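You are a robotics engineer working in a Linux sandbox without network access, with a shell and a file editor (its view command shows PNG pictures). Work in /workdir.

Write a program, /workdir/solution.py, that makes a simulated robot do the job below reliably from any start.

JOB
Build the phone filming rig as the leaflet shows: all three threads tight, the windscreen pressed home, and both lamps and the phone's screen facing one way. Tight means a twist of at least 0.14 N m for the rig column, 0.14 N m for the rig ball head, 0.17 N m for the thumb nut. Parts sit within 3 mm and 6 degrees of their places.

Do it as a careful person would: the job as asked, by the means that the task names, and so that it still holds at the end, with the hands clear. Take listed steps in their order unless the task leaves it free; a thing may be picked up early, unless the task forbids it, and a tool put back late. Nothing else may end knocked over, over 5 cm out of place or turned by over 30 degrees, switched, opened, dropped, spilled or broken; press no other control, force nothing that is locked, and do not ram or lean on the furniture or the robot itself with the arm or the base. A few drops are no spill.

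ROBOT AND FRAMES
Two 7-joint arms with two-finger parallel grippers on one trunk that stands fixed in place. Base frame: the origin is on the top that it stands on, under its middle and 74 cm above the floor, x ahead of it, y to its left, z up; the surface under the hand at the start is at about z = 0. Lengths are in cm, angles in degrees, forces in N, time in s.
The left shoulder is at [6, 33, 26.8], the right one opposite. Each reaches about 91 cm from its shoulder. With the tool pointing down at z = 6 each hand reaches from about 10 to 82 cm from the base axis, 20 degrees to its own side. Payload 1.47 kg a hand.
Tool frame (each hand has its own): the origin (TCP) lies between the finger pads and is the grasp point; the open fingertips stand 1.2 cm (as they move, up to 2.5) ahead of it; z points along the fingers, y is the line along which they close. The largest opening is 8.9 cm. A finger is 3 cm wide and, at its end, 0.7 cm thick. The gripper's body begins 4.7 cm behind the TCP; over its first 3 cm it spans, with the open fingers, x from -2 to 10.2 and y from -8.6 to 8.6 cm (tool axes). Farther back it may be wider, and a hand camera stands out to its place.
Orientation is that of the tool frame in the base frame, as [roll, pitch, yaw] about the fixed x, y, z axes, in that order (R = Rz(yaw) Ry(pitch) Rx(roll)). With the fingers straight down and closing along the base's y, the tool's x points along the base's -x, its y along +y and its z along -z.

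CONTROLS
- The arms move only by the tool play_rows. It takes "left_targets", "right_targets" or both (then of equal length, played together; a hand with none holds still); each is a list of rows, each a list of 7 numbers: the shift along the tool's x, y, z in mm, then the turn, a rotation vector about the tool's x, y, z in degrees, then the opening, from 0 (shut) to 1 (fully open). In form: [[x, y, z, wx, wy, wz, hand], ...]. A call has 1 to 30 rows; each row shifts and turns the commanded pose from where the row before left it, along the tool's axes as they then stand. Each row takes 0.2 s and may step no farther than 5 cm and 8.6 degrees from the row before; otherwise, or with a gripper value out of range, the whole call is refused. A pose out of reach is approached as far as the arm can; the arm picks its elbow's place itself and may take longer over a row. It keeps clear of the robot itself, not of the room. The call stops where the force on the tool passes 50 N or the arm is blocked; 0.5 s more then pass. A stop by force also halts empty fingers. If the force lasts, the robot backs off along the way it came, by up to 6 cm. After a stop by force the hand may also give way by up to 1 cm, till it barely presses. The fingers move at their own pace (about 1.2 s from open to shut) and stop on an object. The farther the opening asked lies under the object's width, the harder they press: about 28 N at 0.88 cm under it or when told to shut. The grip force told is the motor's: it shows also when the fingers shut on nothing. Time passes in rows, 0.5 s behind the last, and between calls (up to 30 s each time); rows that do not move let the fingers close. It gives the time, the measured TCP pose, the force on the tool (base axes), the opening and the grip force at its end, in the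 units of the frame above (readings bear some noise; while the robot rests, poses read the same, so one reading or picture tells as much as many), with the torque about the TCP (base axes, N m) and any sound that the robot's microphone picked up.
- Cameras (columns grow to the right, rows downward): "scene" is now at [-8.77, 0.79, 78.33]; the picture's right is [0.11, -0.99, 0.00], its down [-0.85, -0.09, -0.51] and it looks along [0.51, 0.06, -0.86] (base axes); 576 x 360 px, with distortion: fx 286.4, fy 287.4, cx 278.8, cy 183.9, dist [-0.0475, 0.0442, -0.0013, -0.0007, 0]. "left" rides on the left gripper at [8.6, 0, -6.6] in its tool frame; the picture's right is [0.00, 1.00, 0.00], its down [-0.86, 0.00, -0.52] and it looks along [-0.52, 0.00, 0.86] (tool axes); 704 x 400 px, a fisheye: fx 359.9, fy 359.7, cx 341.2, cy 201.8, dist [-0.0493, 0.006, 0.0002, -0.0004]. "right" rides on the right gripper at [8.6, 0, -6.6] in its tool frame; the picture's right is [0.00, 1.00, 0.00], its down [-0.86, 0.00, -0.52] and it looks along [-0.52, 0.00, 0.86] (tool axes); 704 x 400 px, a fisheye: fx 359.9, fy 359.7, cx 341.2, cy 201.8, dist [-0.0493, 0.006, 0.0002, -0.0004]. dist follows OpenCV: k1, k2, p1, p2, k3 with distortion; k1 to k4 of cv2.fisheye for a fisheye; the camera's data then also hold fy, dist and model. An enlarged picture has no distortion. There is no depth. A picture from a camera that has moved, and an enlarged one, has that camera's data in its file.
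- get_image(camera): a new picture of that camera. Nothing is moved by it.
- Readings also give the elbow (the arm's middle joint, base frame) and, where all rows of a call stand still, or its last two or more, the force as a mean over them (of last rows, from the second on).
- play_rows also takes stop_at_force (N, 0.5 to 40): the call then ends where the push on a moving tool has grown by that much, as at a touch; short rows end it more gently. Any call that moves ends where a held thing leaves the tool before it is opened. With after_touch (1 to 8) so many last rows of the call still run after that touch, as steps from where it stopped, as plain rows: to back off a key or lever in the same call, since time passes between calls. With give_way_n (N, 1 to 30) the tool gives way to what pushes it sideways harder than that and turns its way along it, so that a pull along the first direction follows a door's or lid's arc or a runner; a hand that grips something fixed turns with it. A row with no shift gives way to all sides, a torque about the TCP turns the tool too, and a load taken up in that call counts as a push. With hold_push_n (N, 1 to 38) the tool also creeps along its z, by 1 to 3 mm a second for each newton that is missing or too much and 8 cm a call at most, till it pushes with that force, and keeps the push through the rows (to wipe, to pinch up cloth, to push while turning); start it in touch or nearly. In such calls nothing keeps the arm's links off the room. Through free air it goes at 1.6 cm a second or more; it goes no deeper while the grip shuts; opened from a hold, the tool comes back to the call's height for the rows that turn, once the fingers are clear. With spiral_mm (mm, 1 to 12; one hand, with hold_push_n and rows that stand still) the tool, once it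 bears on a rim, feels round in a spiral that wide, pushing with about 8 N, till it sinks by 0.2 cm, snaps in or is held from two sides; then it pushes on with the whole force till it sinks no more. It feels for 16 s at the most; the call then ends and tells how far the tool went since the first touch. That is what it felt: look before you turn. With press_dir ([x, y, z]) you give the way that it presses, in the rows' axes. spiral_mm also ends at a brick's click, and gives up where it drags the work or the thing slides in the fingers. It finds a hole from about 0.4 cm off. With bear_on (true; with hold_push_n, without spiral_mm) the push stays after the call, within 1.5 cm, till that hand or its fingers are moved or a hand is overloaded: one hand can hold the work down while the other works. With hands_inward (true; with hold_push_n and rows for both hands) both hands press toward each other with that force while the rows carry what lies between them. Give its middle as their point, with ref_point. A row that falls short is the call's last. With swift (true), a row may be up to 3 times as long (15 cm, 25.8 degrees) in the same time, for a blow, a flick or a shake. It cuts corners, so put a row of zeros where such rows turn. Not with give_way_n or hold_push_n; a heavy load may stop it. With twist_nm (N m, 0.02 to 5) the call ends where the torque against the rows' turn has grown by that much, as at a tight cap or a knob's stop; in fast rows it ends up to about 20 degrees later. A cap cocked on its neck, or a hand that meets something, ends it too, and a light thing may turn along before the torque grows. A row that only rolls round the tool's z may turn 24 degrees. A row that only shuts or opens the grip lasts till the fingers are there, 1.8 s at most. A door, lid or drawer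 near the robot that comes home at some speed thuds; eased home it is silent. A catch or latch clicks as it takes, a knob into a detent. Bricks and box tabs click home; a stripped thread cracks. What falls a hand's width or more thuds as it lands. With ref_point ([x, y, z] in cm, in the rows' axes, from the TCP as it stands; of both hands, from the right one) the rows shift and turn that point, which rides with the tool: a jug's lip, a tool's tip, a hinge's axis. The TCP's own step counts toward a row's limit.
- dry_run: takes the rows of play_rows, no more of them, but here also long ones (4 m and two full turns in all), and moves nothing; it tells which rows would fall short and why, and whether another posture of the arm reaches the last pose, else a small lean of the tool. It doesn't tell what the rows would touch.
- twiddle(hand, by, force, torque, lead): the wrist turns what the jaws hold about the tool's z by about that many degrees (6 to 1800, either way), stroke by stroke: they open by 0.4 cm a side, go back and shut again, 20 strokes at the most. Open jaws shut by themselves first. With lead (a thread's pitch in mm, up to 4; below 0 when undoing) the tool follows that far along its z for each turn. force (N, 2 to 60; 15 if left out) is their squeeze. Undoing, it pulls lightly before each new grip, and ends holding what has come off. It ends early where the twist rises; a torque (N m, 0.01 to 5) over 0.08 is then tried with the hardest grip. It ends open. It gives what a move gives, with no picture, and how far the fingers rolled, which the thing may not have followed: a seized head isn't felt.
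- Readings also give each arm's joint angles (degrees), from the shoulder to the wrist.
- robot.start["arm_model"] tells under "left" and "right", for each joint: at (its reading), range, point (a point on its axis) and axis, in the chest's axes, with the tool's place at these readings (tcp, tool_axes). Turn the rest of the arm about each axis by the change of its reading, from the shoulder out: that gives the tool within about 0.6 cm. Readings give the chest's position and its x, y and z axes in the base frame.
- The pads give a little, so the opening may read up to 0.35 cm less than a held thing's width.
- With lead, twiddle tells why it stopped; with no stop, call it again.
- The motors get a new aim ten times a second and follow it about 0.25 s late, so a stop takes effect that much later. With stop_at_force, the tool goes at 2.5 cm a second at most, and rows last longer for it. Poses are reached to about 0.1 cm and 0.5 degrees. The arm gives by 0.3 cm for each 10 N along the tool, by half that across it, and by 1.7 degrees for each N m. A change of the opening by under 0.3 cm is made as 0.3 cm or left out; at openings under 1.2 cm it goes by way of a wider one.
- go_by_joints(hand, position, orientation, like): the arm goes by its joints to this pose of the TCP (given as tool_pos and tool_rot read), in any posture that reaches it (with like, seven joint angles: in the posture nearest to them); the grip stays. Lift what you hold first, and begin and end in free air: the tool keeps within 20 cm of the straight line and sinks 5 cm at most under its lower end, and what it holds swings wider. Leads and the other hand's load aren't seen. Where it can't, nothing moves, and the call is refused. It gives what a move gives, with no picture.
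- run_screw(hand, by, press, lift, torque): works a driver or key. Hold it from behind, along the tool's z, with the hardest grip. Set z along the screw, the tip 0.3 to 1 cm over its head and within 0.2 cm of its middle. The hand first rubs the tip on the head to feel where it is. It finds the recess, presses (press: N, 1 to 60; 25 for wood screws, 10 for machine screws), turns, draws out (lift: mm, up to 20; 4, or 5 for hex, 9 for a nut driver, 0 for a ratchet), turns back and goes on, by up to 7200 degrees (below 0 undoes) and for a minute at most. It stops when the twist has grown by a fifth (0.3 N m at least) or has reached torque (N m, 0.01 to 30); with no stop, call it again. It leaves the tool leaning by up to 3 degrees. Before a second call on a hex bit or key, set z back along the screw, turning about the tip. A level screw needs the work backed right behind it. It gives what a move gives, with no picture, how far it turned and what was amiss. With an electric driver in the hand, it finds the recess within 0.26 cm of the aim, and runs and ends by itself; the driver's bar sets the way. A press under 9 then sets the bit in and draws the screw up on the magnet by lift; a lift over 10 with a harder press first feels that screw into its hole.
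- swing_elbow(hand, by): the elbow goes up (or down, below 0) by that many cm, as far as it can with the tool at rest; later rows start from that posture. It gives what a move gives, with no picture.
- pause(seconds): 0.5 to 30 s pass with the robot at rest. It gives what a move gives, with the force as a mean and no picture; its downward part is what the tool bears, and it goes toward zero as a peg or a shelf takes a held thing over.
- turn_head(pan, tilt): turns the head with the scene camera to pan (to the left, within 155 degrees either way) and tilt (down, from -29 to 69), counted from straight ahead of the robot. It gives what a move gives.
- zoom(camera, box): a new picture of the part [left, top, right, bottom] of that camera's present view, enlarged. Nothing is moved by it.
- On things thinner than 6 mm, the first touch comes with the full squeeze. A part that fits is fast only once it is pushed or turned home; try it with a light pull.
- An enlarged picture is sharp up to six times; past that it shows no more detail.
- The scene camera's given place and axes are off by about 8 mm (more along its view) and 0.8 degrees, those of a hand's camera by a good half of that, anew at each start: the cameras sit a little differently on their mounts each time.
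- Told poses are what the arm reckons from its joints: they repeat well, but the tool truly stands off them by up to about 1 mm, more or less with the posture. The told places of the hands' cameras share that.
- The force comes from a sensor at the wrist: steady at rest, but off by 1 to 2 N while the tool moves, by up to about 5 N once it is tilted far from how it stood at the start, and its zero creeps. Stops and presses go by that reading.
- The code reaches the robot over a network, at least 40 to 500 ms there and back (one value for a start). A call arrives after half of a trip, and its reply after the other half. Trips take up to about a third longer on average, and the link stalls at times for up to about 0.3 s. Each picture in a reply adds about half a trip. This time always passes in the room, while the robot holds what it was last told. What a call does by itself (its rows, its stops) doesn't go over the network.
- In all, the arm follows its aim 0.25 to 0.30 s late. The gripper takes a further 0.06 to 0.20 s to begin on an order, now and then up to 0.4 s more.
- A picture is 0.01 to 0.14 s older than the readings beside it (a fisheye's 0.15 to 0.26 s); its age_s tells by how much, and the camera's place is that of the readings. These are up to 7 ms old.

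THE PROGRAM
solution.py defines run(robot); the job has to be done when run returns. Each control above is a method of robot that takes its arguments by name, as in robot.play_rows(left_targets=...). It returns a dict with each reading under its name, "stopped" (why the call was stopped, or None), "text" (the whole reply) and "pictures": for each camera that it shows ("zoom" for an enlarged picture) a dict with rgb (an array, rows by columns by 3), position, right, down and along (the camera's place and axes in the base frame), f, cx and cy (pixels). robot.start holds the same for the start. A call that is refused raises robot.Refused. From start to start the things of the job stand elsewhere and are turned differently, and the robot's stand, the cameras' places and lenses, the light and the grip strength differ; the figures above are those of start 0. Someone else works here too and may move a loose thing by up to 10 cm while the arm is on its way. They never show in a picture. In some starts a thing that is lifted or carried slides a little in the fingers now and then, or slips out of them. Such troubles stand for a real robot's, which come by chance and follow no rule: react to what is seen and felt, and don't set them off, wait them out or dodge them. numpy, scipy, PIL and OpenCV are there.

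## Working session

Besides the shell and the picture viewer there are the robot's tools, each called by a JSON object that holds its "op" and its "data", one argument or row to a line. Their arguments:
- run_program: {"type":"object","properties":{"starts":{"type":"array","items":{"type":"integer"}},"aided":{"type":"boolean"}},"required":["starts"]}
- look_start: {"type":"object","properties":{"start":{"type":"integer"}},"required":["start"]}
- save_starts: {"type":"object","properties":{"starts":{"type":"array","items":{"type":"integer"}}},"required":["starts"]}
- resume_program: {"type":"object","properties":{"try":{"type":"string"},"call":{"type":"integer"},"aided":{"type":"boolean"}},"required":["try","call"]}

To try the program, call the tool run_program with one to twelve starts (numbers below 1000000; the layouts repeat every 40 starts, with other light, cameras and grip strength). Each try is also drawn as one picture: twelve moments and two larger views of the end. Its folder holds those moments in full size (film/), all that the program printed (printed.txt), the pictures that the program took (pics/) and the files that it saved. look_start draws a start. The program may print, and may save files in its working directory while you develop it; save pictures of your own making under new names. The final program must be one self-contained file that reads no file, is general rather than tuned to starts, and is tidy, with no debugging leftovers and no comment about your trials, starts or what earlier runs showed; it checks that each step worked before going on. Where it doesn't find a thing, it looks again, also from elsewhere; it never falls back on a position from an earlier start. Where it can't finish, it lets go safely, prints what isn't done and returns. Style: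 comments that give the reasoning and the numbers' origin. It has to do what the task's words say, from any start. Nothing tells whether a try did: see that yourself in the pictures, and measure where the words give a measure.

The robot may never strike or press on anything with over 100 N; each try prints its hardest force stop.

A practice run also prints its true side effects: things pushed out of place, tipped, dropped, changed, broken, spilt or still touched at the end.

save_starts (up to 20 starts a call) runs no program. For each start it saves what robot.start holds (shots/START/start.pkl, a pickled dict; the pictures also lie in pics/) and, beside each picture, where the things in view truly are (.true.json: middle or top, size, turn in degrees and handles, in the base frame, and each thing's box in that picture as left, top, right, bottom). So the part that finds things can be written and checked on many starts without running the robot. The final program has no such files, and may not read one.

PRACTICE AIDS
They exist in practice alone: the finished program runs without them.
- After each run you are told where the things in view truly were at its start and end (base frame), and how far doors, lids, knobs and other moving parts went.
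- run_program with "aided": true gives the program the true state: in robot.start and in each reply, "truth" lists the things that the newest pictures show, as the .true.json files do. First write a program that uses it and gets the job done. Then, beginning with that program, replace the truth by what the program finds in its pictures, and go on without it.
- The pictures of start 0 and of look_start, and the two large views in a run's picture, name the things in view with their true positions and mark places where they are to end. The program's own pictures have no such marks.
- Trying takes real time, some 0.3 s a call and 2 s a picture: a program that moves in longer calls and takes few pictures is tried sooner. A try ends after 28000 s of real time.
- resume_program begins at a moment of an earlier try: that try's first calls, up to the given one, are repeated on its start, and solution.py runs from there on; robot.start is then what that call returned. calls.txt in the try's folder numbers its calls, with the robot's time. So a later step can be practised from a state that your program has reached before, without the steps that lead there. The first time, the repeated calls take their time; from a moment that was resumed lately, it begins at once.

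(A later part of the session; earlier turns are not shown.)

View /workdir/runs/026_start44/film.png

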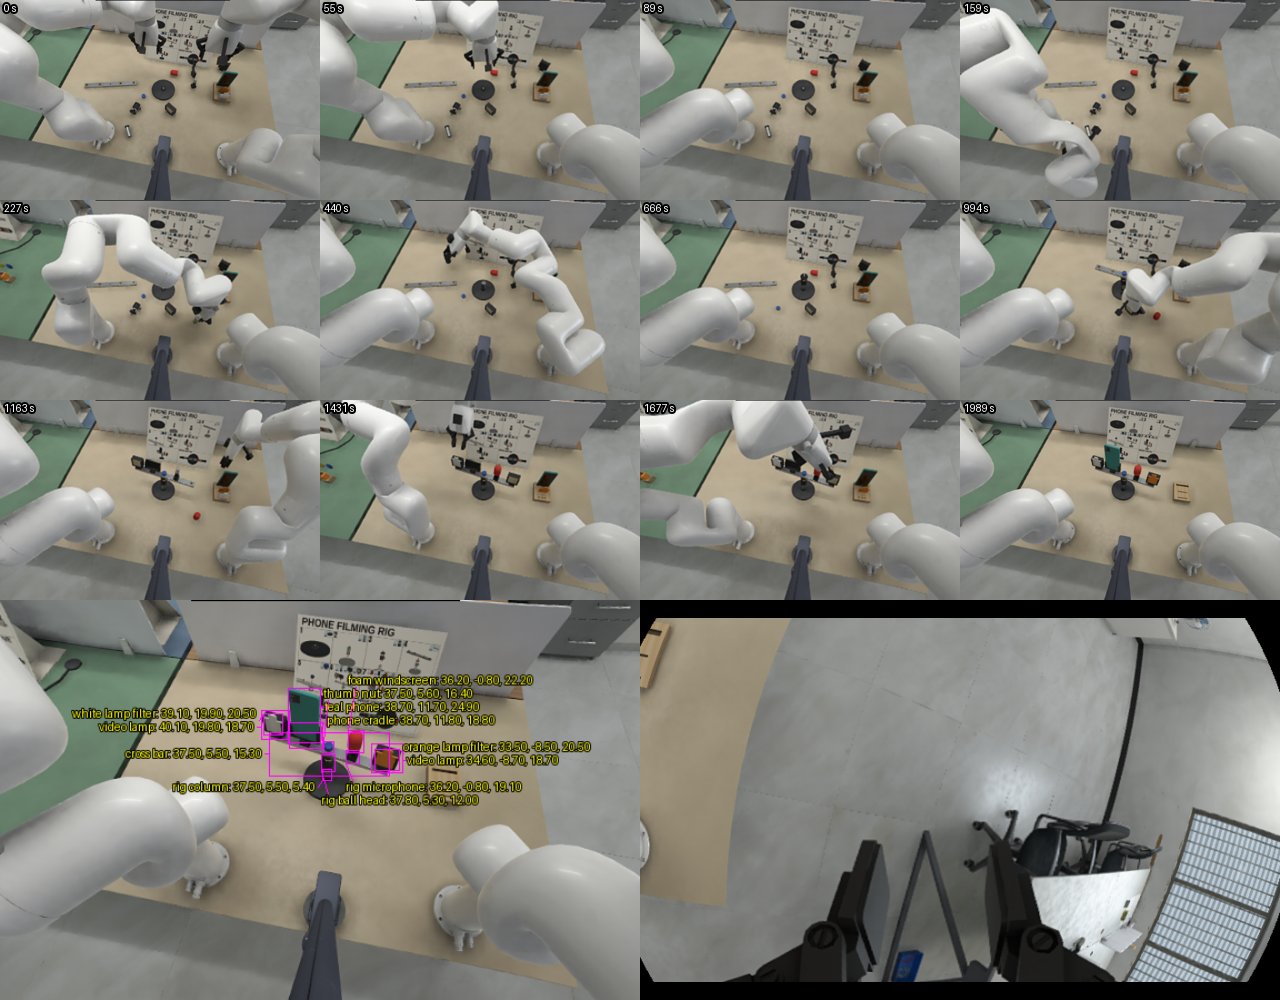

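```bash
cd /workdir && cat src/35_find.py src/40_calib.py
```

```text
# ---------------------------------------------------------------- finding things on the table

# Colours against the table's, so that they hold in any light: the ranges of log brightness,
# log red over green and log blue over green, as read off the parts in pictures.
COLOURS = {
    "table": ((-0.7, 0.7), (-0.04, 0.04), (-0.045, 0.045)),
    "black": ((-9, -0.65), (-0.2, 0.1), (-0.15, 0.3)),
    "screen": ((-9, -0.5), (-0.2, 0.7), (-1.0, 0.3)),
    "steel": ((-0.9, 9), (-0.2, 0.02), (0.04, 0.3)),
    "white": ((-0.7, 9), (-0.15, 0.02), (0.025, 0.25)),
    "paper": ((-0.7, 9), (-0.07, 0.0), (0.04, 0.12)),
    "panel": ((-0.8, 0.3), (-0.03, 0.07), (-0.25, 0.02)),
    "wood": ((-1.1, 0.3), (0.04, 0.2), (-0.3, -0.04)),
    "brass": ((-1.5, 9), (-0.05, 0.22), (-1.2, -0.18)),
    "orange": ((-2, 9), (0.22, 0.7), (-1.5, -0.25)),
    "red": ((-9, 9), (0.6, 9), (-0.3, 0.3)),
    "blue": ((-9, 9), (-9, -0.2), (0.4, 9)),
    "teal": ((-9, 9), (-9, -0.3), (-0.2, 0.3)),
}
COLOUR_INDEX = {name: i for i, name in enumerate(COLOURS)}
CELL = 0.5
# All of the table that the arms reach, as a grid of points.
GRID = np.stack(np.meshgrid(np.arange(-15, 90, CELL), np.arange(-80, 80, CELL), indexing="ij"), -1)


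def table_colour(views):
    """The middle colour right in front of the robot, where the table fills most of any picture."""
    points = np.array([[x, y, 0] for x in range(14, 46) for y in range(-25, 26)], float)
    pixels = [(v, v.project(points)) for v in views]
    return np.median(np.concatenate([v.smooth[tuple(uv[v.inside(uv)].astype(int).T[::-1])] for v, uv in pixels]), 0)


def rests(shape, spins):
    """The poses in which a shape can lie on the table, but for its yaw.  The upright one is first."""
    planes, found = ConvexHull(shape.all_corners).equations, []
    for down in (-UP, [0, 1, 0], [0, -1, 0], [1, 0, 0], [-1, 0, 0], UP):
        for _ in range(3):  # it settles on the face of its hull that lies under its centroid
            slope = np.maximum(planes[:, :3] @ down, 1e-9)
            down = planes[(-(planes[:, :3] @ shape.centroid + planes[:, 3]) / slope).argmin(), :3]
        if all((spin[:3, :3] @ down) @ -T[2, :3] < 0.95 for T in found for spin in spins):
            T = pose(R=Rotation.align_vectors([-UP], [down])[0].as_matrix())
            found.append(shift(*-apply(T, shape.middle)[:2], -apply(T, shape.all_corners)[:, 2].min()) @ T)
    return found


class Sighting:
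    """A wide view, with how well each pixel suits each colour, and which pixels show the robot."""

    STRIDE = 6  # masks are made on every sixth pixel

    def __init__(self, view, table, balls):
        self.view = view
        c = np.log((view.smooth + 4) / (table + 4), dtype=np.float32)
        measures = (c[..., 1], c[..., 0] - c[..., 1], c[..., 2] - c[..., 1])
        self.suits = np.empty(c.shape[:2] + (len(COLOURS),), np.uint8)
        for i, ranges in enumerate(COLOURS.values()):
            inside = [np.minimum(m - low, high - m) / soft for m, (low, high), soft in zip(measures, ranges, (0.2, 0.025, 0.03))]
            self.suits[..., i] = 255 * np.clip(0.5 + np.minimum.reduce(inside), 0, 1)
        self.uv = np.stack(np.meshgrid(*[np.arange(0.0, n, self.STRIDE) for n in view.size]), -1)
        self.casts = {}
        to = balls[:, :3] - view.eye
        along = view.rays(self.uv) @ to.T
        self.robot = (((to ** 2).sum(1) - np.maximum(along, 0) ** 2 < balls[:, 3] ** 2).any(-1)
                      | np.isfinite(self.cast(view.gripper)[0]))

    def cast(self, body):
        """A body's depth and colour at each pixel."""
        key = id(body.shape), body.T.tobytes()
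        if key not in self.casts:
            depth, _, piece = (a.reshape(self.uv.shape[:2]) for a in self.view.cast(self.uv.reshape(-1, 2), [body]))
            self.casts[key] = depth, np.array([COLOUR_INDEX.get(c, 0) for c in body.shape.colours], np.uint8)[piece]
        return self.casts[key]

    def backdrop(self, known):
        """For each pixel: how far off a new thing would show in it, and the colour that it has if there is none.

        Only the table, wood and black plastic are plain enough for that, and not at their outlines.
        """
        depth, colour = np.where(self.robot, 0, np.inf), np.zeros(self.robot.shape, np.uint8)
        for d, c in map(self.cast, known):
            depth, colour = np.minimum(d, depth), np.where(d < depth, c, colour)
        around = np.ones((3, 3), np.uint8)
        plain = (np.isin(colour, [COLOUR_INDEX[c] for c in ("table", "wood", "black")])
                 & (cv2.erode(colour, around) == cv2.dilate(colour, around)))
        return np.where(plain, cv2.erode(depth, around), 0), colour

    def read(self, points, backdrop):
        """The colours' shares at these points, the backdrop's in the table's stead; and which points are in sight."""
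        uv = self.view.project(points)
        u, v = np.moveaxis(uv.clip(0, self.view.size - 1).round().astype(int), -1, 0)
        depth, colour = (a[v // self.STRIDE, u // self.STRIDE] for a in backdrop)
        valid = self.view.inside(uv) & (np.linalg.norm(points - self.view.eye, axis=-1) < depth + 0.5)
        suits = self.suits[v, u]
        suits[..., 0] = self.suits[v, u, colour]
        return suits * (valid[..., None] / np.float32(255)), valid


class Chart:
    """What some sightings show beside the known things.  `table` marks the grid points on the table."""

    HEIGHT = 17  # up to the bar on the rig; what is higher adds nothing

    def __init__(self, sightings, known, table=True):
        self.sightings, self.known, self.table = sightings, known, table
        self.backdrops = [s.backdrop(known) for s in sightings]
        self.layer = functools.cache(self._layer)

    def _layer(self, z):
        """At a height: each colour's mean share, and how free a point is.  It is free if any view sees table through it."""
        points = np.dstack([GRID, np.full(GRID.shape[:2], z)])
        total, free, count = 0, 0, 0
        for sighting, backdrop in zip(self.sightings, self.backdrops):
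            suits, valid = sighting.read(points, backdrop)
            total, free, count = total + suits, np.maximum(free, suits[..., 0]), count + valid
        mean = total / np.maximum(count, 1).astype(np.float32)[..., None]
        return np.moveaxis(mean - mean[..., :1], -1, 0).copy(), np.where(count, free, 0.5).astype(np.float32)

    def probes(self, body):
        """Points of a body as seen from above, with their colours and weights, and points all round it."""
        rng = np.random.default_rng(0)
        cloud, found = body.cloud(), []
        for x, y in ((0, 0), (25, 0), (-25, 0), (0, 25), (0, -25)):
            eye = np.array([x, y, 50.0])
            rays = unit(cloud[rng.integers(len(cloud), size=200)] + rng.normal(0, 0.3, (200, 3)) - eye)
            depth, piece = body.shape.cast(apply(inv(body.T), eye), rays @ body.T[:3, :3])
            found += [(eye + r * (d + 0.15), body.shape.colours[k]) for r, d, k in zip(rays, depth, piece) if k >= 0]
        inner = []
        for colour in sorted({c for _, c in found}):  # the small patches of colour tell the most
            points = np.array([p for p, c in found if c == colour and p[2] < self.HEIGHT]).reshape(-1, 3)
            inner += [(p, COLOUR_INDEX[colour]) for p in rng.permutation(points)[:int(1.2 * len(points) ** 0.5)]]
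        outline = apply(body.T, body.shape.all_corners)[:, :2]
        outline = outline[ConvexHull(outline).vertices]
        sides = np.roll(outline, -1, 0) - outline
        lengths = np.linalg.norm(sides, axis=1)
        at = np.linspace(0, lengths.sum(), 24, endpoint=False)
        k = np.searchsorted(lengths.cumsum(), at, "right")
        ring = outline[k] + unit(sides[k]) * (at - lengths.cumsum()[k] + lengths[k])[:, None] + unit(sides[k])[:, ::-1] * [0.8, -0.8]
        return inner, np.c_[ring, np.full(len(ring), min(cloud[:, 2].max() / 2, 2))]

    def guesses(self, shape, rest, period, count):
        """The likeliest poses: the shape's colours inside it and bare table round it."""
        inner, ring = self.probes(Body(shape, rest))
        terms = ([(p, self.layer(round(p[2]))[0][c], 1 / len(inner)) for p, c in inner]
                 + [(p, self.layer(round(p[2]))[1], 0.7 / len(ring)) for p in ring])
        step = min(15, math.degrees(1.2 / np.linalg.norm(ring[:, :2], axis=1).max()))  # the rim moves 1.2 cm
        (nx, ny), found = GRID.shape[:2], []
        for yaw in np.arange(0, period, step):
            score, R = np.zeros((nx, ny), np.float32) - np.logical_not(self.table), turn("z", yaw)
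            for p, layer, weight in terms:
                i, j = (apply(R, p)[:2] / CELL).round().astype(int)
                score[max(-i, 0):nx - max(i, 0), max(-j, 0):ny - max(j, 0)] += \
                    np.float32(weight) * layer[max(i, 0):nx + min(i, 0), max(j, 0):ny + min(j, 0)]
            for _ in range(3):
                i, j = np.unravel_index(score.argmax(), score.shape)
                found.append((float(score[i, j]), shift(*GRID[i, j]) @ R @ rest))
                score[max(i - 6, 0):i + 7, max(j - 6, 0):j + 7] = -1
        best = []
        for score, T in sorted(found, key=lambda f: -f[0]):
            middle = apply(T, shape.middle)
            if len(best) < count and all(np.linalg.norm(apply(B, shape.middle) - middle) > 2
                                         or abs(wrap(apart(B, T)[1], period)) > 35 for _, B in best):
                best.append((score, T))
        return best

    def shares(self, body):
        """For each sighting: the part of a body that it shows, and how well the colours there suit it."""
        cloud = body.cloud()[::max(len(body.shape.cloud()) // 300, 1)]
        colours = np.array([COLOUR_INDEX[c] for c in body.shape.colours])
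        inner = cloud + 0.12 * (body.middle() - cloud)
        for sighting, backdrop in zip(self.sightings, self.backdrops):
            suits, valid = sighting.read(inner, backdrop)
            _, which, piece = sighting.view.cast(sighting.view.project(inner), [body])
            hit = np.nonzero(valid & (which == 0))[0]
            suits[:, COLOUR_INDEX["steel"]] += 0.7 * suits[:, 0]  # steel mirrors the table
            yield valid.mean(), suits[hit, colours[piece[hit]]].mean() if len(hit) else 0.0

    def confirm(self, shape, T, askew=False):
        """Fits a guess to the edges.  Gives how well edges and colours bear it out (0 to 1, None if unseen), and the pose."""
        body = Body(shape, T)
        shown = np.array([share for share, _ in self.shares(body)])
        distance = np.array([np.linalg.norm(s.view.eye - body.middle()) for s in self.sightings])
        use = [i for i in np.argsort(-shown / distance)[:4] if shown[i] > 0.5]
        if not use:
            return None, T
        sigma = [0.3, 0.3, 0.5, 7, 7, 7] if askew else [0.45, 0.45, 0.1, 0.5, 0.5, body.yaw_for(0.6)]
        fit = Fit([self.sightings[i].view for i in use], body, self.known, pose(body.middle()), sigma)
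        colour = np.array([suits for _, suits in self.shares(Body(shape, fit.T))])[use].mean()
        return fit.quality * min(colour, 1), fit.T

    def find(self, shape, poses, spins=1):
        """The best score and pose for a shape that lies in one of these ways, and is alike in `spins` yaws if upright."""
        def better(best, T):
            score, T = self.confirm(shape, T)
            return (score, T) if score and score > best[0] else best

        best = 0.0, None
        for rest in poses:
            for _, T in self.guesses(shape, rest, 360 / spins if lean(rest) < 5 else 360, 5):
                if best[0] < 0.85:
                    best = better(best, T)
            if best[0] > 0.75:  # another thing does not get so far, but the same one end for end may
                break
        return better(best, Body(shape, best[1]).reversed()) if best[0] else best

    def tumble(self, shape, point):
        """The pose near a point in which the shape's silhouettes cover the most of its colours; by a random search."""
        rng, hull = np.random.default_rng(0), ConvexHull(shape.all_corners)
        faces = shape.all_corners[hull.simplices] - shape.middle
        areas = np.linalg.norm(np.cross(faces[:, 1] - faces[:, 0], faces[:, 2] - faces[:, 0]), axis=1)
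        k = np.searchsorted(areas.cumsum() / areas.sum(), (np.arange(200) + 0.5) / 200)
        points, normals = (rng.dirichlet([1, 1, 1], len(k))[..., None] * faces[k]).sum(1), hull.equations[k, :3]
        colours = [COLOUR_INDEX[c] for c in set(shape.colours)]
        middles, turns = point + rng.normal(0, 1.5, (600, 3)), Rotation.random(600, random_state=0)
        for step in np.geomspace(0.3 * shape.radius, 0.08, 22):
            R, cover = turns.as_matrix().transpose(0, 2, 1), 0
            world = middles[:, None] + points @ R
            for sighting, backdrop in zip(self.sightings, self.backdrops):
                suits = sighting.read(world, backdrop)[0]
                facing = abs((normals @ R * unit(middles - sighting.view.eye)[:, None]).sum(-1))
                cover += ((2 * suits[..., colours].max(-1) - 1 + (suits.max(-1) == 0)) * facing * (world[..., 2] > -0.3)).sum(1)
            best = np.argsort(-cover)[np.arange(600) % 100]
            spread = step * (np.arange(600) >= 100)[:, None]  # the best hundred stay as they are
            middles = middles[best] + spread * rng.normal(0, 0.6, (600, 3))
            turns = Rotation.from_rotvec(spread * rng.normal(0, 1.5 / shape.radius, (600, 3))) * turns[best]
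        return pose(middles[0], turns[0].as_matrix()) @ shift(*-shape.middle)

    def find_askew(self, shape, poses):
        """The best score and pose for a shape that may have fallen onto other things, or lean on them."""
        spots = []
        for _, T in sorted((g for rest in poses for g in self.guesses(shape, rest, 360, 2)), key=lambda g: -g[0]):
            if all(np.linalg.norm(apply(T, shape.middle) - spot) > 5 for spot in spots):
                spots.append(apply(T, shape.middle))
        found = [(0.0, None)]
        for spot in spots[:2]:
            T = self.tumble(shape, spot) @ shift(*shape.middle)
            for flip in (np.eye(4), turn("x", 180), turn("y", 180), turn("z", 180)):  # silhouettes hardly tell these apart
                found.append(self.confirm(shape, T @ flip @ shift(*-shape.middle), askew=True))
        return max(found, key=lambda f: f[0] or 0)


def calibrate(hand, base, others):
    """Finds how the hand's camera sits on its mount, and with it the base's place.

    The base's disc is seen from two heights and three sides.  Only the true mount puts it at one
    and the same place, flat on the table, in all of these pictures.
    """
    middle = np.array([0, 0, 1.0])
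    outward, seen = heading(base.T[:3, 3] - hand.arm.shoulder), []
    for x, y, z, yaw in ((0, 0, 24, -120), (0, 0, 24, 0), (0, 0, 24, 120), (0, 0, 13, 120), (0, 0, 13, 0),
                         (0, 0, 13, -120), (-6, 6, 17, 0), (0, -6, 17, 0)):
        try:
            hand.travel(shift(*base.T[:2, 3], z) @ turn("z", outward) @ shift(x, y) @ turn("z", yaw) @ DOWN)
        except Trouble:
            continue
        view = hand.look(apply(base.T, base.shape.all_corners), 1.5)
        fit = Fit([view], base, others, base.T, [0.9, 0.9, 0.7, 1, 1, 0.001])
        if fit.quality > 0.6:
            T = inv(view.told) @ fit.T
            seen.append((view.told, apply(T, middle), T[:3, 2]))
    if len(seen) < 4:
        raise Trouble("the base can't be seen well enough")

    def misfit(x):
        # Each term over its spread: 0.3 mm and 0.3 degrees for a picture, 4 to 8 mm and 0.45 degrees for the mount.
        cameras = [(told @ twist_pose(x[:6]), point, normal) for told, point, normal in seen]
        return np.concatenate([(apply(T, point) - middle - [*x[6:], 0]) / 0.03 for T, point, _ in cameras]
                              + [(T[:3, :3] @ normal)[:2] / 0.005 for T, _, normal in cameras]
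                              + [x[:3] / [0.4, 0.4, 0.8], x[3:6] / 0.008])

    x = least_squares(misfit, [0] * 6 + list(base.T[:2, 3]), loss="soft_l1", f_scale=2).x
    hand.mount, base.T = twist_pose(x[:6]), shift(*x[6:])
    note("calibrated", hand.side, len(seen), x[:3], np.degrees(x[3:6]), x[6:], abs(misfit(x)).max())
```

```bash
cd /workdir && cat src/45_grips.py src/48_survey.py
```

```text
# ---------------------------------------------------------------- where to grip, and with which hand

class Grip:
    """A way to hold a part: the tool's pose in the part's frame, and the part's width there, or its range."""

    def __init__(self, T, width, cost, by_edges=False):
        self.T, self.cost, self.by_edges = T, cost, by_edges
        self.least, self.width = np.min(width), np.max(width)
        self.open = min(self.width + (1.2 if self.width < 1 else 1.8), FULL_WIDTH)  # on the way there and back

    def holds(self, width):
        """Whether jaws that shut to this width have the part.  The pads give by up to 0.35 cm."""
        return self.least - min(0.45, self.least / 2) < width < self.width + 0.5


# Where the jaws can close on a part: a point that the pads are to cover, the axis of closing, the
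# width there, how far the fingertips may reach past the point, and a cost for the poorer ones.
# Those that cost MAKESHIFT or more are only for getting a part out of an awkward spot.
# The foam squashes to about half, and the ball head's knob may or may not come between the jaws.
MAKESHIFT = 3
HANDLES = {
    "column": [((0, 0, 4.6), "y", 2.4, 1.2, 0), ((0, 0, 2), "y", 2.4, 1.2, 3), ((0, 0, 3.35), "z", 6.7, 0.9, 4)],
    "ball head": [((0, 0, 5.75), "y", 3.95, 1.5, 0), ((0, 0, 1.9), "y", (3.5, 4.7), 1.2, 4), ((0, 0, 3.08), "z", 6.15, -0.5, 3)],
    "bar": [((x, 0, z), "y", 2.8, z - 0.3, abs(x) / 2 + 3 * (z - 0.8)) for x in (0, -3.5, 3.5) for z in (0.8, 1.3)],
    "nut": [((0, 0, 1.45), "y", 2.4, 0.8, 0), ((0, 0, 1.0), "y", 2.4, 0.3, 3)],
    "lamp": [((0, 0.1, 5.2), "x", 5.8, 1.0, 0), ((0, 0.1, 5.2), "y", 2.2, 1.0, 0.5)],
    "cradle": [((0, 0.69, 5.8), "y", 0.42, 1.0, 0), ((0, 0.1, 5.2), "x", 8.1, 1.0, 3)],
    "microphone": [((0, 0, 6.0), "y", 1.9, 1.2, 0)],
    "windscreen": [((0, 0, 2.6), "y", (1.5, 3.4), 1.0, 0), ((0, 0, 2.35), "z", (2, 4.7), 1.0, 4)],
    "phone": [((0, 0, 13.0), "y", 0.86, 1.2, 0)],
    "filter": [((0, 0, 5.6), "y", 0.3, 0.6, 0)],
}
# A flat part that has fallen is taken by its side edges, with the pads' lowest corners: at which
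# height of the part, its width there, and the tool's tilts.  An upright tool would cover more than a filter's tab.
EDGES = {"phone": [(8.5, 7.2, (0, 25, 35, 45, 55))], "cradle": [(5.0, 8.1, (25, 35, 45, 55))],
         "filter": [(5.9, 2.2, (25, 35, 45, 55)), (2.6, 5.1, (0, 25))]}
ROUND = ("column", "ball head", "nut", "windscreen")
# The turns about its z axis after which a part is the same again.
SPINS = {**{kind: range(0, 360, 30) for kind in ROUND}, "microphone": (0, 90, 180, 270), "bar": (0, 180),
         "filter": (0, 180), "lamp": (0,), "cradle": (0,), "phone": (0,)}


class Part(Body):
    def __init__(self, name):
        self.name, self.kind = name, "filter" if "filter" in name else name.rstrip(" 12")
        super().__init__(SHAPES[name.rstrip(" 12")], np.eye(4))
        self.spins = [turn("z", a) for a in SPINS.get(self.kind, (0,))]
        self.rests = [T for T in rests(self.shape, self.spins) if name not in RACK or abs(T[2, 1]) > 0.9]
        self.lost = True  # whether it has to be looked for
        self.askew = False  # whether it was found on top of something, or leaning on it
        self.on = None  # the part of the rig that carries it
        self.failed = []  # the moves that did not work out

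    def stack(self):
        """The parts from the bottom up to this one."""
        return (self.on.stack() if self.on else []) + [self]

    @property
    def fitted(self):
        return self.stack()[0].kind == "base"


def from_above(point, closing):
    """The tool at a point with this line of closing, and pointing down as well as it then can."""
    down = unit(closing * closing[2] - UP)
    return pose(point, np.column_stack([np.cross(closing, down), closing, down]))


def grips_for(part, T):
    """The grips that a part offers at the pose T: jaws about level, and the tool at most 65 degrees from vertical."""
    grips = []
    spins = part.spins
    if part.kind in ROUND and abs(T[2, 2]) < 0.97:
        spins = [turn("z", heading(T[2, :2]))]  # it lies or leans: the one spin that makes its y axis level
    for (point, axis, width, depth, cost), spin in itertools.product(HANDLES[part.kind], spins):
        for sign in (1, -1) if len(spins) == 1 else (1,):
            closing, widest = sign * (T @ spin)[:3, "xyz".index(axis)], np.max(width)
            for tilt in (0, -25, 25, -35, 35, -45, 45, -55, 55, -65, 65) if abs(closing[2]) < 0.6 else ():
                tool = from_above(apply(T @ spin, point), closing) @ turn("y", tilt) @ shift(z=depth - fingertip(widest))
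                # The fingers stay 1.5 mm off the table, as long as enough of the pads still covers the point.
                back = max(0.15 - box_floor(tool, gripper_boxes(widest)[:2]).min(), 0) / -tool[2, 2]
                if back < max(depth, 0) + 0.1:
                    grips.append(Grip(inv(T) @ tool @ shift(z=-back), width, cost + 4 * closing[2] ** 2))
    for z, width, tilts in EDGES.get(part.kind, ()) if lean(T) > 20 and abs(T[2, 0]) < 0.6 else ():
        for sign, tilt in itertools.product((1, -1), sorted({*tilts, *(-t for t in tilts)})):
            tool = from_above(apply(T, (0, 0, z)) + 0.1 * UP, sign * T[:3, 0]) @ turn("y", tilt)
            grips.append(Grip(inv(T) @ tool @ shift(1.5 * np.sign(tilt), 0, -fingertip(width)), width, MAKESHIFT, True))
    return grips


def retreat(part, grip):
    """How far the tool has to back along its z axis till the open fingers are clear of the part."""
    c = apply(inv(grip.T), part.shape.cloud())
    between = (abs(c[:, 0]) < 2.2) & (abs(c[:, 1]) < grip.open / 2 + 2)
    return max(fingertip(grip.open) - c[between, 2].min() + 1, 3)


class Move:
    """A plan: one hand takes a part by a grip and brings it to a goal."""

    def __init__(self, part, hand, grip, goal, cost, q):
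        self.part, self.hand, self.grip, self.cost = part, hand, grip, cost
        self.start, self.goal, self.q = part.T, goal, q  # q: the arm's postures at these two

    def way_cost(self, room):
        """What the straight ways at both ends add to the cost: back along the tool, and upward with the part."""
        cost, arm = 0, self.hand.arm
        for T, q, rise in zip((self.start, self.goal), self.q, (3, 6.5)):
            tool = T @ self.grip.T
            poses = np.array([tool, tool @ shift(z=-retreat(self.part, self.grip) - 1), shift(z=rise) @ tool])
            postures, arrived = arm.descend(poses, np.tile(q, (3, 1)), 12)
            gap = min(room.arm_gap(*stance, self.grip.open) for stance in zip(postures, poses))
            if not arrived.all() or gap < 1 or room.hand_gap(poses[1], self.grip.open) < 0.5:
                return np.inf
            cost += max(arm.strain(postures).max() - arm.strain(q), 0) + 2 * max(1 - gap / 5, 0) ** 2
        return cost


def stances(hand, room, poses, grips):
    """What it costs a hand to hold a part at each pose by the grip beside it, and the arm's postures."""
    cost, q = np.full(len(grips), np.inf), np.zeros((len(grips), 7))
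    for i, (T, grip) in enumerate(zip(poses, grips)):
        tool = T @ grip.T
        if tool[2, 2] > -0.4 or box_floor(tool, gripper_boxes(grip.width)[:4]).min() < 0.1:
            continue
        wide, narrow = room.hand_gap(tool, grip.open), room.hand_gap(tool, grip.width)
        if wide > 0.15 and narrow > 0.15:
            gap = min(wide, room.hand_gap(tool @ shift(z=-3), grip.open), room.hand_gap(tool @ shift(z=-7), grip.open))
            if gap > 0.15:
                cost[i] = 2 * max(1 - gap / 2.5, 0) ** 2
    good = np.nonzero(np.isfinite(cost))[0]
    if len(good):
        q[good], strain = hand.arm.solve([poses[i] @ grips[i].T for i in good])
        cost[good] += strain
    return cost, q


def plan_move(job, part, goals, upright_tool=False):
    """The easiest move that brings the part to one of the goals, which differ only in yaw; or None."""
    grips = [g for g in grips_for(part, part.T) if (goals[0] @ g.T)[2, 2] < (-0.995 if upright_tool else -0.4)
             and not (upright_tool and g.cost >= MAKESHIFT)]
    options = []
    for hand in job.hands:
        room = hand.room(without=[part], planning=True)
        take, q_take = stances(hand, room, [part.T] * len(grips), grips)
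        for i, grip in enumerate(grips):  # what has failed is tried again only when little else is left
            take[i] += grip.cost + sum(1 + 2 * (apart(m.grip.T, grip.T)[1] < 20) for m in part.failed
                                       if m.hand is hand and apart(m.start, part.T)[0] < 1.5)
        best = [i for i in np.argsort(take)[:max(8, 72 // len(goals))] if np.isfinite(take[i])]
        # Where the fingers would meet the table first, the part is let go up to 7 mm above it.
        pairs = [(i, shift(z=np.clip(0.15 - box_floor(goal @ grips[i].T, gripper_boxes(grips[i].width)[:4]).min(), 0, 0.7)) @ goal)
                 for i, goal in itertools.product(best, goals)]
        give, q_give = stances(hand, room, [T for _, T in pairs], [grips[i] for i, _ in pairs])
        for (i, goal), cost, q in zip(pairs, give, q_give):
            tilts = (part.T @ grips[i].T)[2, 2] + (goal @ grips[i].T)[2, 2] + 2
            total = take[i] + cost + 2 * tilts + 0.1 * abs(q - q_take[i]).max() + 6 * (goal - goals[0])[2, 3]
            if np.isfinite(total):
                options.append((Move(part, hand, grips[i], goal, total, (q_take[i], q)), room))
    best, least = None, np.inf
    for move, room in sorted(options, key=lambda o: o[0].cost)[:60]:
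        if move.cost < least - 0.1:
            move.cost += move.way_cost(room)
            if move.cost < least:
                best, least = move, move.cost
    return best


# ---------------------------------------------------------------- surveying the table

# Where the left camera looks down from; the right one mirrors it.  At this height the gripper
# passes over the leaflet and the partition, and the views overlap on all of the table.
STATIONS = ((14, 68, 52), (34, 44, 52), (36, 10, 52), (20, 12, 52))
MORE_STATIONS = ((24, 56, 50), (46, 28, 50), (44, -8, 50), (26, -6, 50), (14, 14, 50))
# The big things come first, so that a small one is not taken for a piece of them.
BY_SIZE = ("bar", "phone", "lamp 1", "lamp 2", "cradle", "ball head", "microphone", "column", "windscreen",
           "orange filter", "white filter", "nut")


def tour(job, stations):
    """Wide pictures from both hands, each as (hand, view, the robot's balls)."""
    shots = []
    for hand, side in zip(job.hands, (1, -1)):
        hand.set_width(FULL_WIDTH)
        for x, y, z in stations:
            shot = hand.look_down([(x, side * y, z)])
            if shot:
                shots.append((hand, *shot))
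    return shots


def sightings_of(shots):
    """Shots as sightings, by the cameras' mounts as they are known by now."""
    for hand, view, _ in shots:
        view.T = view.told @ hand.mount
        if hand.table_colour is None:
            hand.table_colour = table_colour([v for h, v, _ in shots if h is hand])
    return [Sighting(view, hand.table_colour, balls) for hand, view, balls in shots]


def map_table(job, sightings):
    """The grid points within the outline of the bare table, but for those under the robot."""
    bare = cv2.morphologyEx((Chart(sightings, []).layer(0)[1] > 0.8).astype(np.uint8), cv2.MORPH_OPEN, np.ones((3, 3)))
    _, labels, stats, _ = cv2.connectedComponentsWithStats(bare)
    largest = labels == 1 + stats[1:, cv2.CC_STAT_AREA].argmax()
    table = cv2.fillConvexPoly(np.zeros_like(bare), cv2.convexHull(cv2.findNonZero(largest.astype(np.uint8))), 1) > 0
    for foot in [np.zeros(3)] + [hand.arm.shoulder for hand in job.hands]:
        table &= np.linalg.norm(GRID - foot[:2], axis=2) > 8
    return table


def partition_behind(leaflet, table):
    """The partition stands along that edge of the table which the leaflet has its back to."""
    points = np.concatenate([GRID[table], apply(leaflet.T, leaflet.shape.all_corners)[:, :2]])
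    middle, back = points.mean(0), heading(leaflet.T[:3, 1])
    distance, yaw = min((((points - middle) @ turn("z", a)[:2, 0]).max(), a) for a in back + np.arange(-20, 21))
    return Body(PARTITION, shift(*middle) @ turn("z", yaw - 90) @ shift(y=distance))


def find_furniture(job, sightings):
    """Finds the leaflet, the partition, the base and the rack with its things; whether all were there."""
    job.table, job.fixed = map_table(job, sightings), []
    full_rack = joined([Body(EMPTY_RACK, np.eye(4))] + [Body(SHAPES[name], T) for name, T in RACK.items()]).shape
    found = []
    for shape, spins in ((LEAFLET, 1), (SHAPES["base"], 360), (full_rack, 1)):
        chart = Chart(sightings, found[:], job.table)
        if job.calibrated:
            score, T = chart.find(shape, [np.eye(4)], spins)
        else:  # the views may be a cm apart as yet, so that only the colours count
            score, T = chart.guesses(shape, np.eye(4), 360 / spins, 1)[0]
            score -= 0.5
        note("furniture", score, T[:2, 3] if T is not None else None)
        if score < 0.35:
            return False
        found.append(Body(shape, shift(*T[:2, 3]) @ turn("z", heading(T[:3, 0]))))
    leaflet, base, rack = found
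    if leaflet.T[:2, 1] @ (leaflet.T - base.T)[:2, 3] < 0:  # it faces the work
        leaflet.T = leaflet.T @ turn("z", 180)
    job.fixed = [leaflet, Body(EMPTY_RACK, rack.T), partition_behind(leaflet, job.table)]
    for name, T in {"base": base.T, **{name: rack.T @ T for name, T in RACK.items()}}.items():
        job.parts[name].T, job.parts[name].lost = T, False
    return True


def search(job, sightings, least, fallen=False):
    """Looks for the lost parts in these sightings; whether none is left."""
    table = cv2.dilate(job.table.astype(np.uint8), np.ones((17, 17))) > 0  # shadows can eat into its outline
    for part in (job.parts[name] for name in BY_SIZE):
        if part.lost:
            chart = Chart(sightings, job.bodies(), table)
            score, T = chart.find(part.shape, part.rests, 360 if part.kind in ROUND else len(part.spins))
            note("search", part.name, score, T[:3, 3] if T is not None else None, lean(T) if T is not None else None)
            if fallen and score < 0.85:  # with more freedom any fit gets a little better
                loose, askew = chart.find_askew(part.shape, part.rests)
                note("askew", loose, askew)
                part.askew = loose > score + 0.1
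                score, T = (loose, askew) if part.askew else (score, T)
            if score > least:
                part.T, part.lost = T, False
    return not any(part.lost for part in job.parts.values())


def survey(job):
    """Finds all things, and calibrates both cameras on the way."""
    job.floor = 36  # the partition's height, until it is known where things stand
    for hand in job.hands:
        hand.go(shift(z=max(job.floor + 8 - hand.T[2, 3], 1)) @ hand.T, 3.5)
    shots = tour(job, STATIONS)
    if not find_furniture(job, sightings_of(shots)):
        shots += tour(job, MORE_STATIONS)
        if not find_furniture(job, sightings_of(shots)):
            raise Trouble("the leaflet, the base or the rack can't be found")
    job.floor = 6  # the fingertips then pass over the parts, which are not known yet
    base = job.parts["base"]
    for hand in job.hands:
        job.other(hand).park()
        calibrate(hand, base, [b for b in job.bodies() if b is not base])
    job.calibrated, sightings = True, sightings_of(shots)
    if not (find_furniture(job, sightings) and search(job, sightings, 0.6)):
        sightings = sightings_of(shots + tour(job, MORE_STATIONS))
        if not find_furniture(job, sightings):
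            raise Trouble("the leaflet, the base or the rack can't be found")
        search(job, sightings, 0.45)
    job.floor = 0


def review(job, sightings):
    """Checks that the rig and the loose parts are where they were; gives the parts that are not."""
    rig = [part for part in job.parts.values() if part.fitted]
    whole = joined(rig)
    chart = Chart(sightings, [b for b in job.bodies() if b not in rig], job.table)
    score, T = chart.confirm(whole.shape, whole.T)
    note("review rig", score)
    if score is not None and score < 0.5:
        score, T = max((score, T), chart.find(whole.shape, [np.eye(4)], 1 if job.parts["bar"].fitted else 360),
                       key=lambda found: found[0])
    if score is not None and score > 0.4:
        move_along(rig, shift(*T[:2, 3]) @ turn("z", heading(T[:3, 0])) @ inv(whole.T))
    gone = []
    for part in job.parts.values():
        if not part.fitted and not part.lost:
            score, T = Chart(sightings, [b for b in job.bodies() if b is not part]).confirm(part.shape, part.T)
            note("review", part.name, score)
            if score is not None and score < 0.35:
                gone.append(part)
    return gone


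def look_again(job, point):
    """Looks round a point for what has been moved or dropped, and then, if need be, all over the table."""
    hand = min(job.hands, key=lambda h: abs(np.linalg.norm((point - h.arm.shoulder)[:2]) - 42))
    hand.set_width(FULL_WIDTH)
    way = pose(point * [1, 1, 0]) @ turn("z", heading(point - hand.arm.shoulder))
    near = [hand.look_down([apply(way, (x * share, y * share, z)) for share in (1, 0.4) for z in (42, 52)])
            for x, y in ((-8, 14), (-8, -14), (8, 0))]
    shots, doubtful = [(hand, *shot) for shot in near if shot], set()
    for stations, least in (((), 0.6), (STATIONS, 0.55), (MORE_STATIONS, 0.4)):
        shots += tour(job, stations) if stations else []
        if shots:
            sightings = sightings_of(shots)
            for part in review(job, sightings):
                part.lost = True
                doubtful.add(part)
            if search(job, sightings, least, fallen=True):
                return
    for part in doubtful:  # it is nowhere else, so a close look will tell
        part.lost = False
```

```bash
cd /workdir && cat src/50_plan.py src/60_handle.py
```

```text
# ---------------------------------------------------------------- the order of work

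# The leaflet's steps: a part, the part that takes it, its seat there, and how far above that seat
# the two first meet.  Seen from the front, the white lamp and the phone are on the left.
Step = collections.namedtuple("Step", "part on seat entry")
STEPS = (
    Step("column", "base", shift(z=2.0), 0.76),
    Step("ball head", "column", shift(z=6.0), 0.76),
    Step("bar", "ball head", shift(z=6.15), 1.75),
    Step("nut", "ball head", shift(z=7.35), 0.59),
    *[Step(name, "bar", shift(x, 0, 1.2), 1.2) for name, x in zip(("lamp 1", "cradle", "microphone", "lamp 2"), PEGS)],
    Step("windscreen", "microphone", shift(z=4.5), 3.1),
    Step("white filter", "lamp 1", shift(0, -1.2, 2.0), 4.7),
    Step("phone", "cradle", shift(z=2.2), 4.8),
    Step("orange filter", "lamp 2", shift(0, -1.2, 2.0), 4.7),
)
# Leaning fingers that hold a filter by its edges meet the lamp early, and it slides the last bit by itself.
LAST_SLIDE = 1.8


def place_of(job, step):
    """Where a step's part belongs.  The bar may point any way, and sets the way for the rest."""
    T = job.parts[step.on].T @ step.seat
    return shift(*T[:3, 3]) @ turn("z", job.bar_yaw) if step.part == "bar" else T


@contextlib.contextmanager
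def imagined(poses):
    """Lets a plan be made as if some parts were at these poses."""
    real = {part: part.T for part in poses}
    try:
        for part, T in poses.items():
            part.T = T
        yield
    finally:
        for part, T in real.items():
            part.T = T


def rig_before(job, last=None):
    """The poses that the parts still to be fitted before a step will have by then."""
    poses = {}
    for step in itertools.takewhile(lambda s: s is not last, STEPS):
        if not job.parts[step.part].fitted:
            with imagined(poses):
                place = place_of(job, step)
            poses[job.parts[step.part]] = place
    return poses


def plan_step(job, step, upright_tool=True):
    """The move that will fit a step's part when its turn has come, or None."""
    part = job.parts[step.part]
    with imagined(rig_before(job, step)):
        place = upright(place_of(job, step))
        if part.kind == "filter" and lean(part.T) > 20:
            place = shift(z=LAST_SLIDE) @ place
        return plan_move(job, part, [place @ spin for spin in part.spins], upright_tool)


def choose_bar_yaw(job):
    """The rig is to face as the leaflet does, unless the hands could then not bring the rack's things to it."""
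    lamps = [job.parts[name] for name in ("lamp 1", "lamp 2")]
    for swing in (0, 25, -25, 50, -50, 90, 0):
        job.bar_yaw = heading(job.fixed[0].T[:3, 0]) + swing
        if all(plan_step(job, step) for step in STEPS if step.part in RACK):
            break
    if not any(lamp.lost for lamp in lamps):  # each lamp goes to the nearer end
        lamps[0].T, lamps[1].T = sorted((lamp.T for lamp in lamps), key=lambda T: T[:, 3] @ turn("z", job.bar_yaw)[:, 0])


def free_spots(job, part, count=12):
    """Spots on the table with room for a hand all round, also when the rig is finished; the best first."""
    things = [b for b in job.bodies() if b is not part] + [Body(p.shape, T) for p, T in rig_before(job).items()]
    cells = ((np.concatenate([b.cloud() for b in things])[:, :2] - GRID[0, 0]) / CELL).round().astype(int)
    free = job.table.astype(np.uint8)
    free[tuple(cells[((cells >= 0) & (cells < free.shape)).all(1)].T)] = 0
    clearance = cv2.distanceTransform(free, cv2.DIST_L2, 5) * CELL
    # An arm works best from 30 to 55 cm off its shoulder, and 12 cm of room suit any grip.
    reach = np.min([abs(np.linalg.norm(GRID - hand.arm.shoulder[:2], axis=2) - 42) for hand in job.hands], 0)
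    cost = (0.3 * np.maximum(12 - clearance, 0) + 0.15 * np.maximum(reach - 12, 0) + 0.15 * np.maximum(20 - GRID[..., 0], 0)
            + 0.02 * sum(np.linalg.norm(GRID - body.middle()[:2], axis=2) for body in (part, job.parts["base"])))
    cost[clearance < 5.5] = np.inf
    for _ in range(count):
        spot = GRID[np.unravel_index(cost.argmin(), cost.shape)]
        if np.isfinite(cost.min()):
            yield shift(*spot)
        cost[np.linalg.norm(GRID - spot, axis=2) < 9] = np.inf


def plan_shift(job, part, attitudes, then, good):
    """A move that sets the part on a free spot, such that `then` finds a plan afterwards; or None.

    `attitudes` gives the poses to choose from at a spot.  The move's cost takes in that of the
    plan after it, and the search ends early if it is as low as `good`.
    """
    room, found = job.hands[0].room(without=[part], planning=True), []
    for spot in free_spots(job, part):
        goals = [T for T in attitudes(spot) if room.load_gap(Body(part.shape, T)) > 2]
        move = plan_move(job, part, goals) if goals else None
        if move:
            with imagined({part: move.goal}):
                after = then()
            if after:
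                move.cost += after.cost + 0.2 * len(found)
                found.append(move)
                if move.cost < good or len(found) == 3:
                    break
    return min(found, key=lambda m: m.cost, default=None)


def plan_laying(job, part, then):
    """A move that lays the part on a free spot with its top toward a shoulder, such that `then` finds a plan; or None."""
    spins = [turn("z", a) for a in range(0, 360, 3)] if part.kind in ROUND and lean(part.T) < 160 else part.spins
    rest = max((T @ spin for T in part.rests if abs(T[2, 2]) < 0.7 for spin in spins), key=lambda T: T[2, :3] @ part.T[2, :3])
    rest = turn("z", -heading(rest[:3, 2])) @ shift(*-apply(rest, part.shape.middle)[:2]) @ rest

    def lying(spot):
        return [spot @ turn("z", heading(hand.arm.shoulder - spot[:3, 3]) + a) @ rest
                for hand in job.hands for a in (0, 30, -30)]

    return plan_shift(job, part, lying, then, 4)


def plan_standing(job, part, then):
    """The first of the moves that stand the part on a free spot, such that `then` finds a plan; or None.

    A lying part is stood up with a tool that leans 45 degrees one way and then the other.  That is
    easy only if its top points at the shoulder, so it may first have to be laid down that way round.
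    """
    def stand():
        return plan_shift(job, part, lambda spot: [spot @ turn("z", a) for a in range(0, 360, 30)], then, 3.5)

    direct = stand()
    if lean(part.T) < 45 or direct and direct.cost < 4:
        return direct
    laid = plan_laying(job, part, stand)
    return laid if laid and (not direct or laid.cost + 1 < direct.cost) else direct


def plan_preparation(job, step):
    """The next move that is needed before the step's part can be fitted from straight above, or None.

    A part that lies, or that the rig will overhang, is stood on a free spot.  If a neighbour leaves
    no room for the fingers, that one is moved first.  A flat part can't stand, and goes in with a leaning tool.
    """
    part = job.parts[step.part]
    if part.lost or plan_step(job, step):
        return None
    if part.name in RACK:
        leaning = functools.partial(plan_step, job, step, upright_tool=False)
        return None if lean(part.T) < 20 or leaning() else plan_laying(job, part, leaning)

    def plan_part():
        return plan_step(job, step) or plan_standing(job, part, lambda: plan_step(job, step))

    move = plan_part()
    loose = [p for p in job.parts.values() if not (p.fitted or p.lost or p is part or p.name in RACK)]
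    for other in sorted(loose, key=lambda p: np.linalg.norm(p.middle() - part.middle()))[:3]:
        if not move:
            with imagined({other: shift(z=-100)}):
                helps = plan_part()
            move = helps and plan_standing(job, other, plan_part)
    return move


# ---------------------------------------------------------------- taking, carrying and letting go

def corners(*bodies):
    return np.concatenate([apply(b.T, b.shape.all_corners) for b in bodies])


def measure(job, parts, views, sigma):
    """Fits parts that rest together.  `sigma`: along the table, upward, in lean and in yaw."""
    along, up, tilt, yaw = sigma
    body = joined(parts) if len(parts) > 1 else parts[0]
    others = [b for b in job.bodies() if b not in parts and all(b is not hand.held for hand in job.hands)]
    fit = Fit(views, body, others, pose(body.middle()), [along, along, up, tilt, tilt, yaw])
    note("measure", parts[-1].name, len(views), fit, fit.newest)
    return fit


def locate(job, parts, views, sigma, least):
    """Corrects the pose of these parts and of all that they carry, if the newest view bears it out."""
    fit = measure(job, parts, views, sigma)
    if fit.newest < least:
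        raise Trouble(f"the {parts[-1].name} isn't where it was", parts[-1].middle())
    move_along([p for p in job.parts.values() if parts[0] in p.stack()], fit.T @ inv(parts[0].T))
    return fit.quality


def look_from_the_side(hand, part, tool):
    """A view of a part from over a pose of the tool, with the wrist rolled aside; in a list, empty if there is none."""
    roll = -hand.arm.roll_sense * np.sign(hand.arm.solve([tool], hand.q)[0][0, 6] or 1)  # toward the middle of its range
    poses = [tool @ shift(z=-extra) @ turn("z", a * roll) for a in (110, -110, 70, -70, 0) for extra in (4, 9)]
    return [hand.look(corners(part), 2)] if hand.go_to_first(poses) else []


def feel_for_support(hand, grip):
    """Sets the fingertips so that, once shut, they end half a mm over what a flat part lies on."""
    advance = (fingertip(grip.width) - fingertip(grip.open)) * -hand.T[2, 2]
    hand.slide(shift(z=-advance - 0.8) @ hand.T, 0.04, stop_at_force=3)
    note("support", box_floor(hand.T, gripper_boxes(grip.open)[:2]), hand.rest())
    hand.go(shift(z=advance + 0.05) @ hand.T, 0.2)


def take(job, move):
    """Grips a part and lifts it.  One picture can't tell depth well, so it is first seen from two sides."""
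    part, hand, grip = move.part, move.hand, move.grip
    job.other(hand).park()
    hand.set_width(grip.open)
    before = grip.T @ shift(z=-retreat(part, grip))
    views = look_from_the_side(hand, part, part.T @ before)
    doubt = 4 if part.askew else 1  # the table tells a part's height and lean better than a picture does
    roughly, finely = (0.6, 0.1 * doubt, doubt, part.yaw_for(0.4)), (0.2, 0.15, 0.5 * doubt, part.yaw_for(0.1))
    if views:
        locate(job, [part], views, roughly, 0.55)
    hand.travel(part.T @ before, move.q[0])
    views.append(hand.look(corners(part), 1.5))
    seen = locate(job, [part], views, finely if len(views) > 1 else roughly, 0.6)
    if seen < 0.9 and (len(part.spins) == 1 or lean(part.T) > 45):  # some parts look much the same end for end
        with imagined({part: part.reversed()}):
            fit = measure(job, [part], views, roughly)
        if fit.quality > seen + 0.05:
            part.T = fit.T
            raise Trouble(f"the {part.name} is the other way round")
    hand.go(part.T @ before)
    if not hand.approach(part.T @ grip.T, 0.5, 5):
        raise Trouble(f"the fingers met something at the {part.name}", part.middle())
    if grip.by_edges:
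        feel_for_support(hand, grip)
    hand.set_width(0)
    note("width", hand.width, hand.reading("grip_force"), hand.force)
    if not grip.holds(hand.width):
        hand.set_width(grip.open)
        raise Trouble(f"the fingers missed the {part.name}", part.middle())
    hand.held, hand.grip, hand.origin = part, grip, part.T
    hand.hold, hand.depth_error = inv(hand.T) @ part.T, None
    check_hold(job, hand)
    if not hand.slide(shift(z=3) @ hand.T, 0.4, stop_at_force=12):  # the heaviest part weighs 2.2 N
        raise Trouble(f"the {part.name} is caught on something", part.middle())


def check_hold(job, hand):
    """Measures how the part sits in the fingers, in which it may have slid or tipped.

    The first picture is taken while the part's place is still known from two sides.  What that
    picture gets wrong in depth is taken out of the later ones.
    """
    part = hand.held
    view = hand.look(corners(part), 1.5)
    body = Body(part.shape, part.T)
    if part.kind == "windscreen":  # the foam is squashed between the jaws
        squash = inv(hand.hold) @ np.diag([1, min(hand.width / hand.grip.width, 1), 1, 1]) @ hand.hold
        body.shape = Shape(*[(colour, apply(squash, c)) for colour, c in zip(part.shape.colours, part.shape.corners)])
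    pads, others = hand.T @ shift(z=fingertip(hand.width) - 1), [b for b in job.bodies() if b is not part]
    fit = Fit([view], body, others, pads, [0.2, 0.15, 0.25, 0.7, 1.5, 1.0])
    if fit.quality < 0.85:
        loose = Fit([view], body, others, pads, [0.5, 0.1, 0.6, 0.7, 8, 1.0])
        fit = loose if loose.quality > fit.quality + 0.05 else fit
    note("hold", part.name, fit, hand.depth_error, hand.width)
    if fit.quality < 0.5:  # nothing is learnt, and the sense of touch has to do
        return
    sight = unit(part.middle() - view.eye)
    if hand.depth_error is None:
        hand.depth_error = (apply(fit.T, part.shape.middle) - part.middle()) @ sight
    part.T = shift(*(-hand.depth_error * sight)) @ fit.T
    hand.hold = inv(hand.T) @ part.T


def open_hand(hand):
    hand.held = None
    hand.set_width(hand.grip.open)


def draw_back(hand, part):
    hand.go(hand.T @ shift(z=-retreat(part, hand.grip) - 1), 1.0)


def check_rest(job, hand, part):
    """Checks that a part that has been let go is at its pose, to 3 mm and 4 degrees."""
    def is_off(fit):
        return (fit.quality < 0.55 or np.linalg.norm(apply(fit.T, part.shape.middle) - part.middle()) > 0.3
                or apart(fit.T, part.T)[1] > 4)

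    views = [hand.look(corners(part), 2)]
    if is_off(measure(job, [part], views, (0.2, 0.2, 1, 2))):
        views += look_from_the_side(hand, part, hand.T)
        fit = measure(job, [part], views, (0.4, 0.4, 4, 4))
        if is_off(fit):
            part.T, part.lost = fit.T, fit.quality < 0.55
            raise Trouble(f"the {part.name} doesn't sit as it should", part.middle())


def put_down(job, hand, goal, posture):
    """Sets the held part on the table, or back where it was."""
    part = hand.held
    hand.travel(shift(z=5) @ goal @ inv(hand.hold), posture)
    check_hold(job, hand)
    tool = goal @ inv(hand.hold)
    if hand.approach(shift(z=0.6) @ tool, 0.5, 5):
        hand.slide(shift(z=-0.5) @ tool, 0.05, stop_at_force=2.5)
    elif goal is not hand.origin:
        raise Trouble("something is in the way on the table", goal[:3, 3])
    note("put down", (hand.T - tool)[:3, 3], hand.force)
    open_hand(hand)
    part.T = goal
    if goal is not hand.origin:
        part.T, part.askew = shift(z=-corners(part)[:, 2].min()) @ goal, False
    draw_back(hand, part)
    locate(job, [part], [hand.look(corners(part), 1.5)], (0.3, 0.1, 0.5, 3), 0.55)


def line_up(job, step, move):
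    """Brings the held part over its seat, both being measured with the same camera; gives its goal."""
    hand, receiver = move.hand, job.parts[step.on]
    # The screwed stand is one piece, and its wide foot tells best where its axis is.
    receivers = receiver.stack() if receiver.kind in ROUND + ("base",) else [receiver]
    spin, above, views = inv(upright(place_of(job, step))) @ move.goal, shift(z=step.entry + 0.8), []
    spin = turn("z", heading(spin[:3, 0]))
    for side in (1, -1):  # the held part hides what is right under it
        tool = above @ place_of(job, step) @ spin @ inv(hand.hold)
        if hand.go_to_first([tool @ shift(-4, side * y, -z) for y in (7, 4) for z in (2, 5, 8, 11)]):
            views.append(hand.look(corners(*receivers), 1.5))
            views[-1].gripper = joined([views[-1].gripper, move.part])
    if not views:
        raise NoWay(f"the {receiver.name} can't be looked at")
    sigma = {"bar": (0.25, 0.15, 0.2, 2.5), "lamp": (0.25, 0.15, 0.4, 2), "cradle": (0.25, 0.15, 0.4, 2),
             "microphone": (0.25, 0.15, 0.4, 2)}.get(receiver.kind, (0.3, 0.15, 0.02, 0.01))
    locate(job, receivers, views, sigma, 0.5)
    goal = place_of(job, step) @ spin
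    hand.travel(shift(z=1) @ above @ goal @ inv(hand.hold), move.q[1])
    check_hold(job, hand)
    return goal
```

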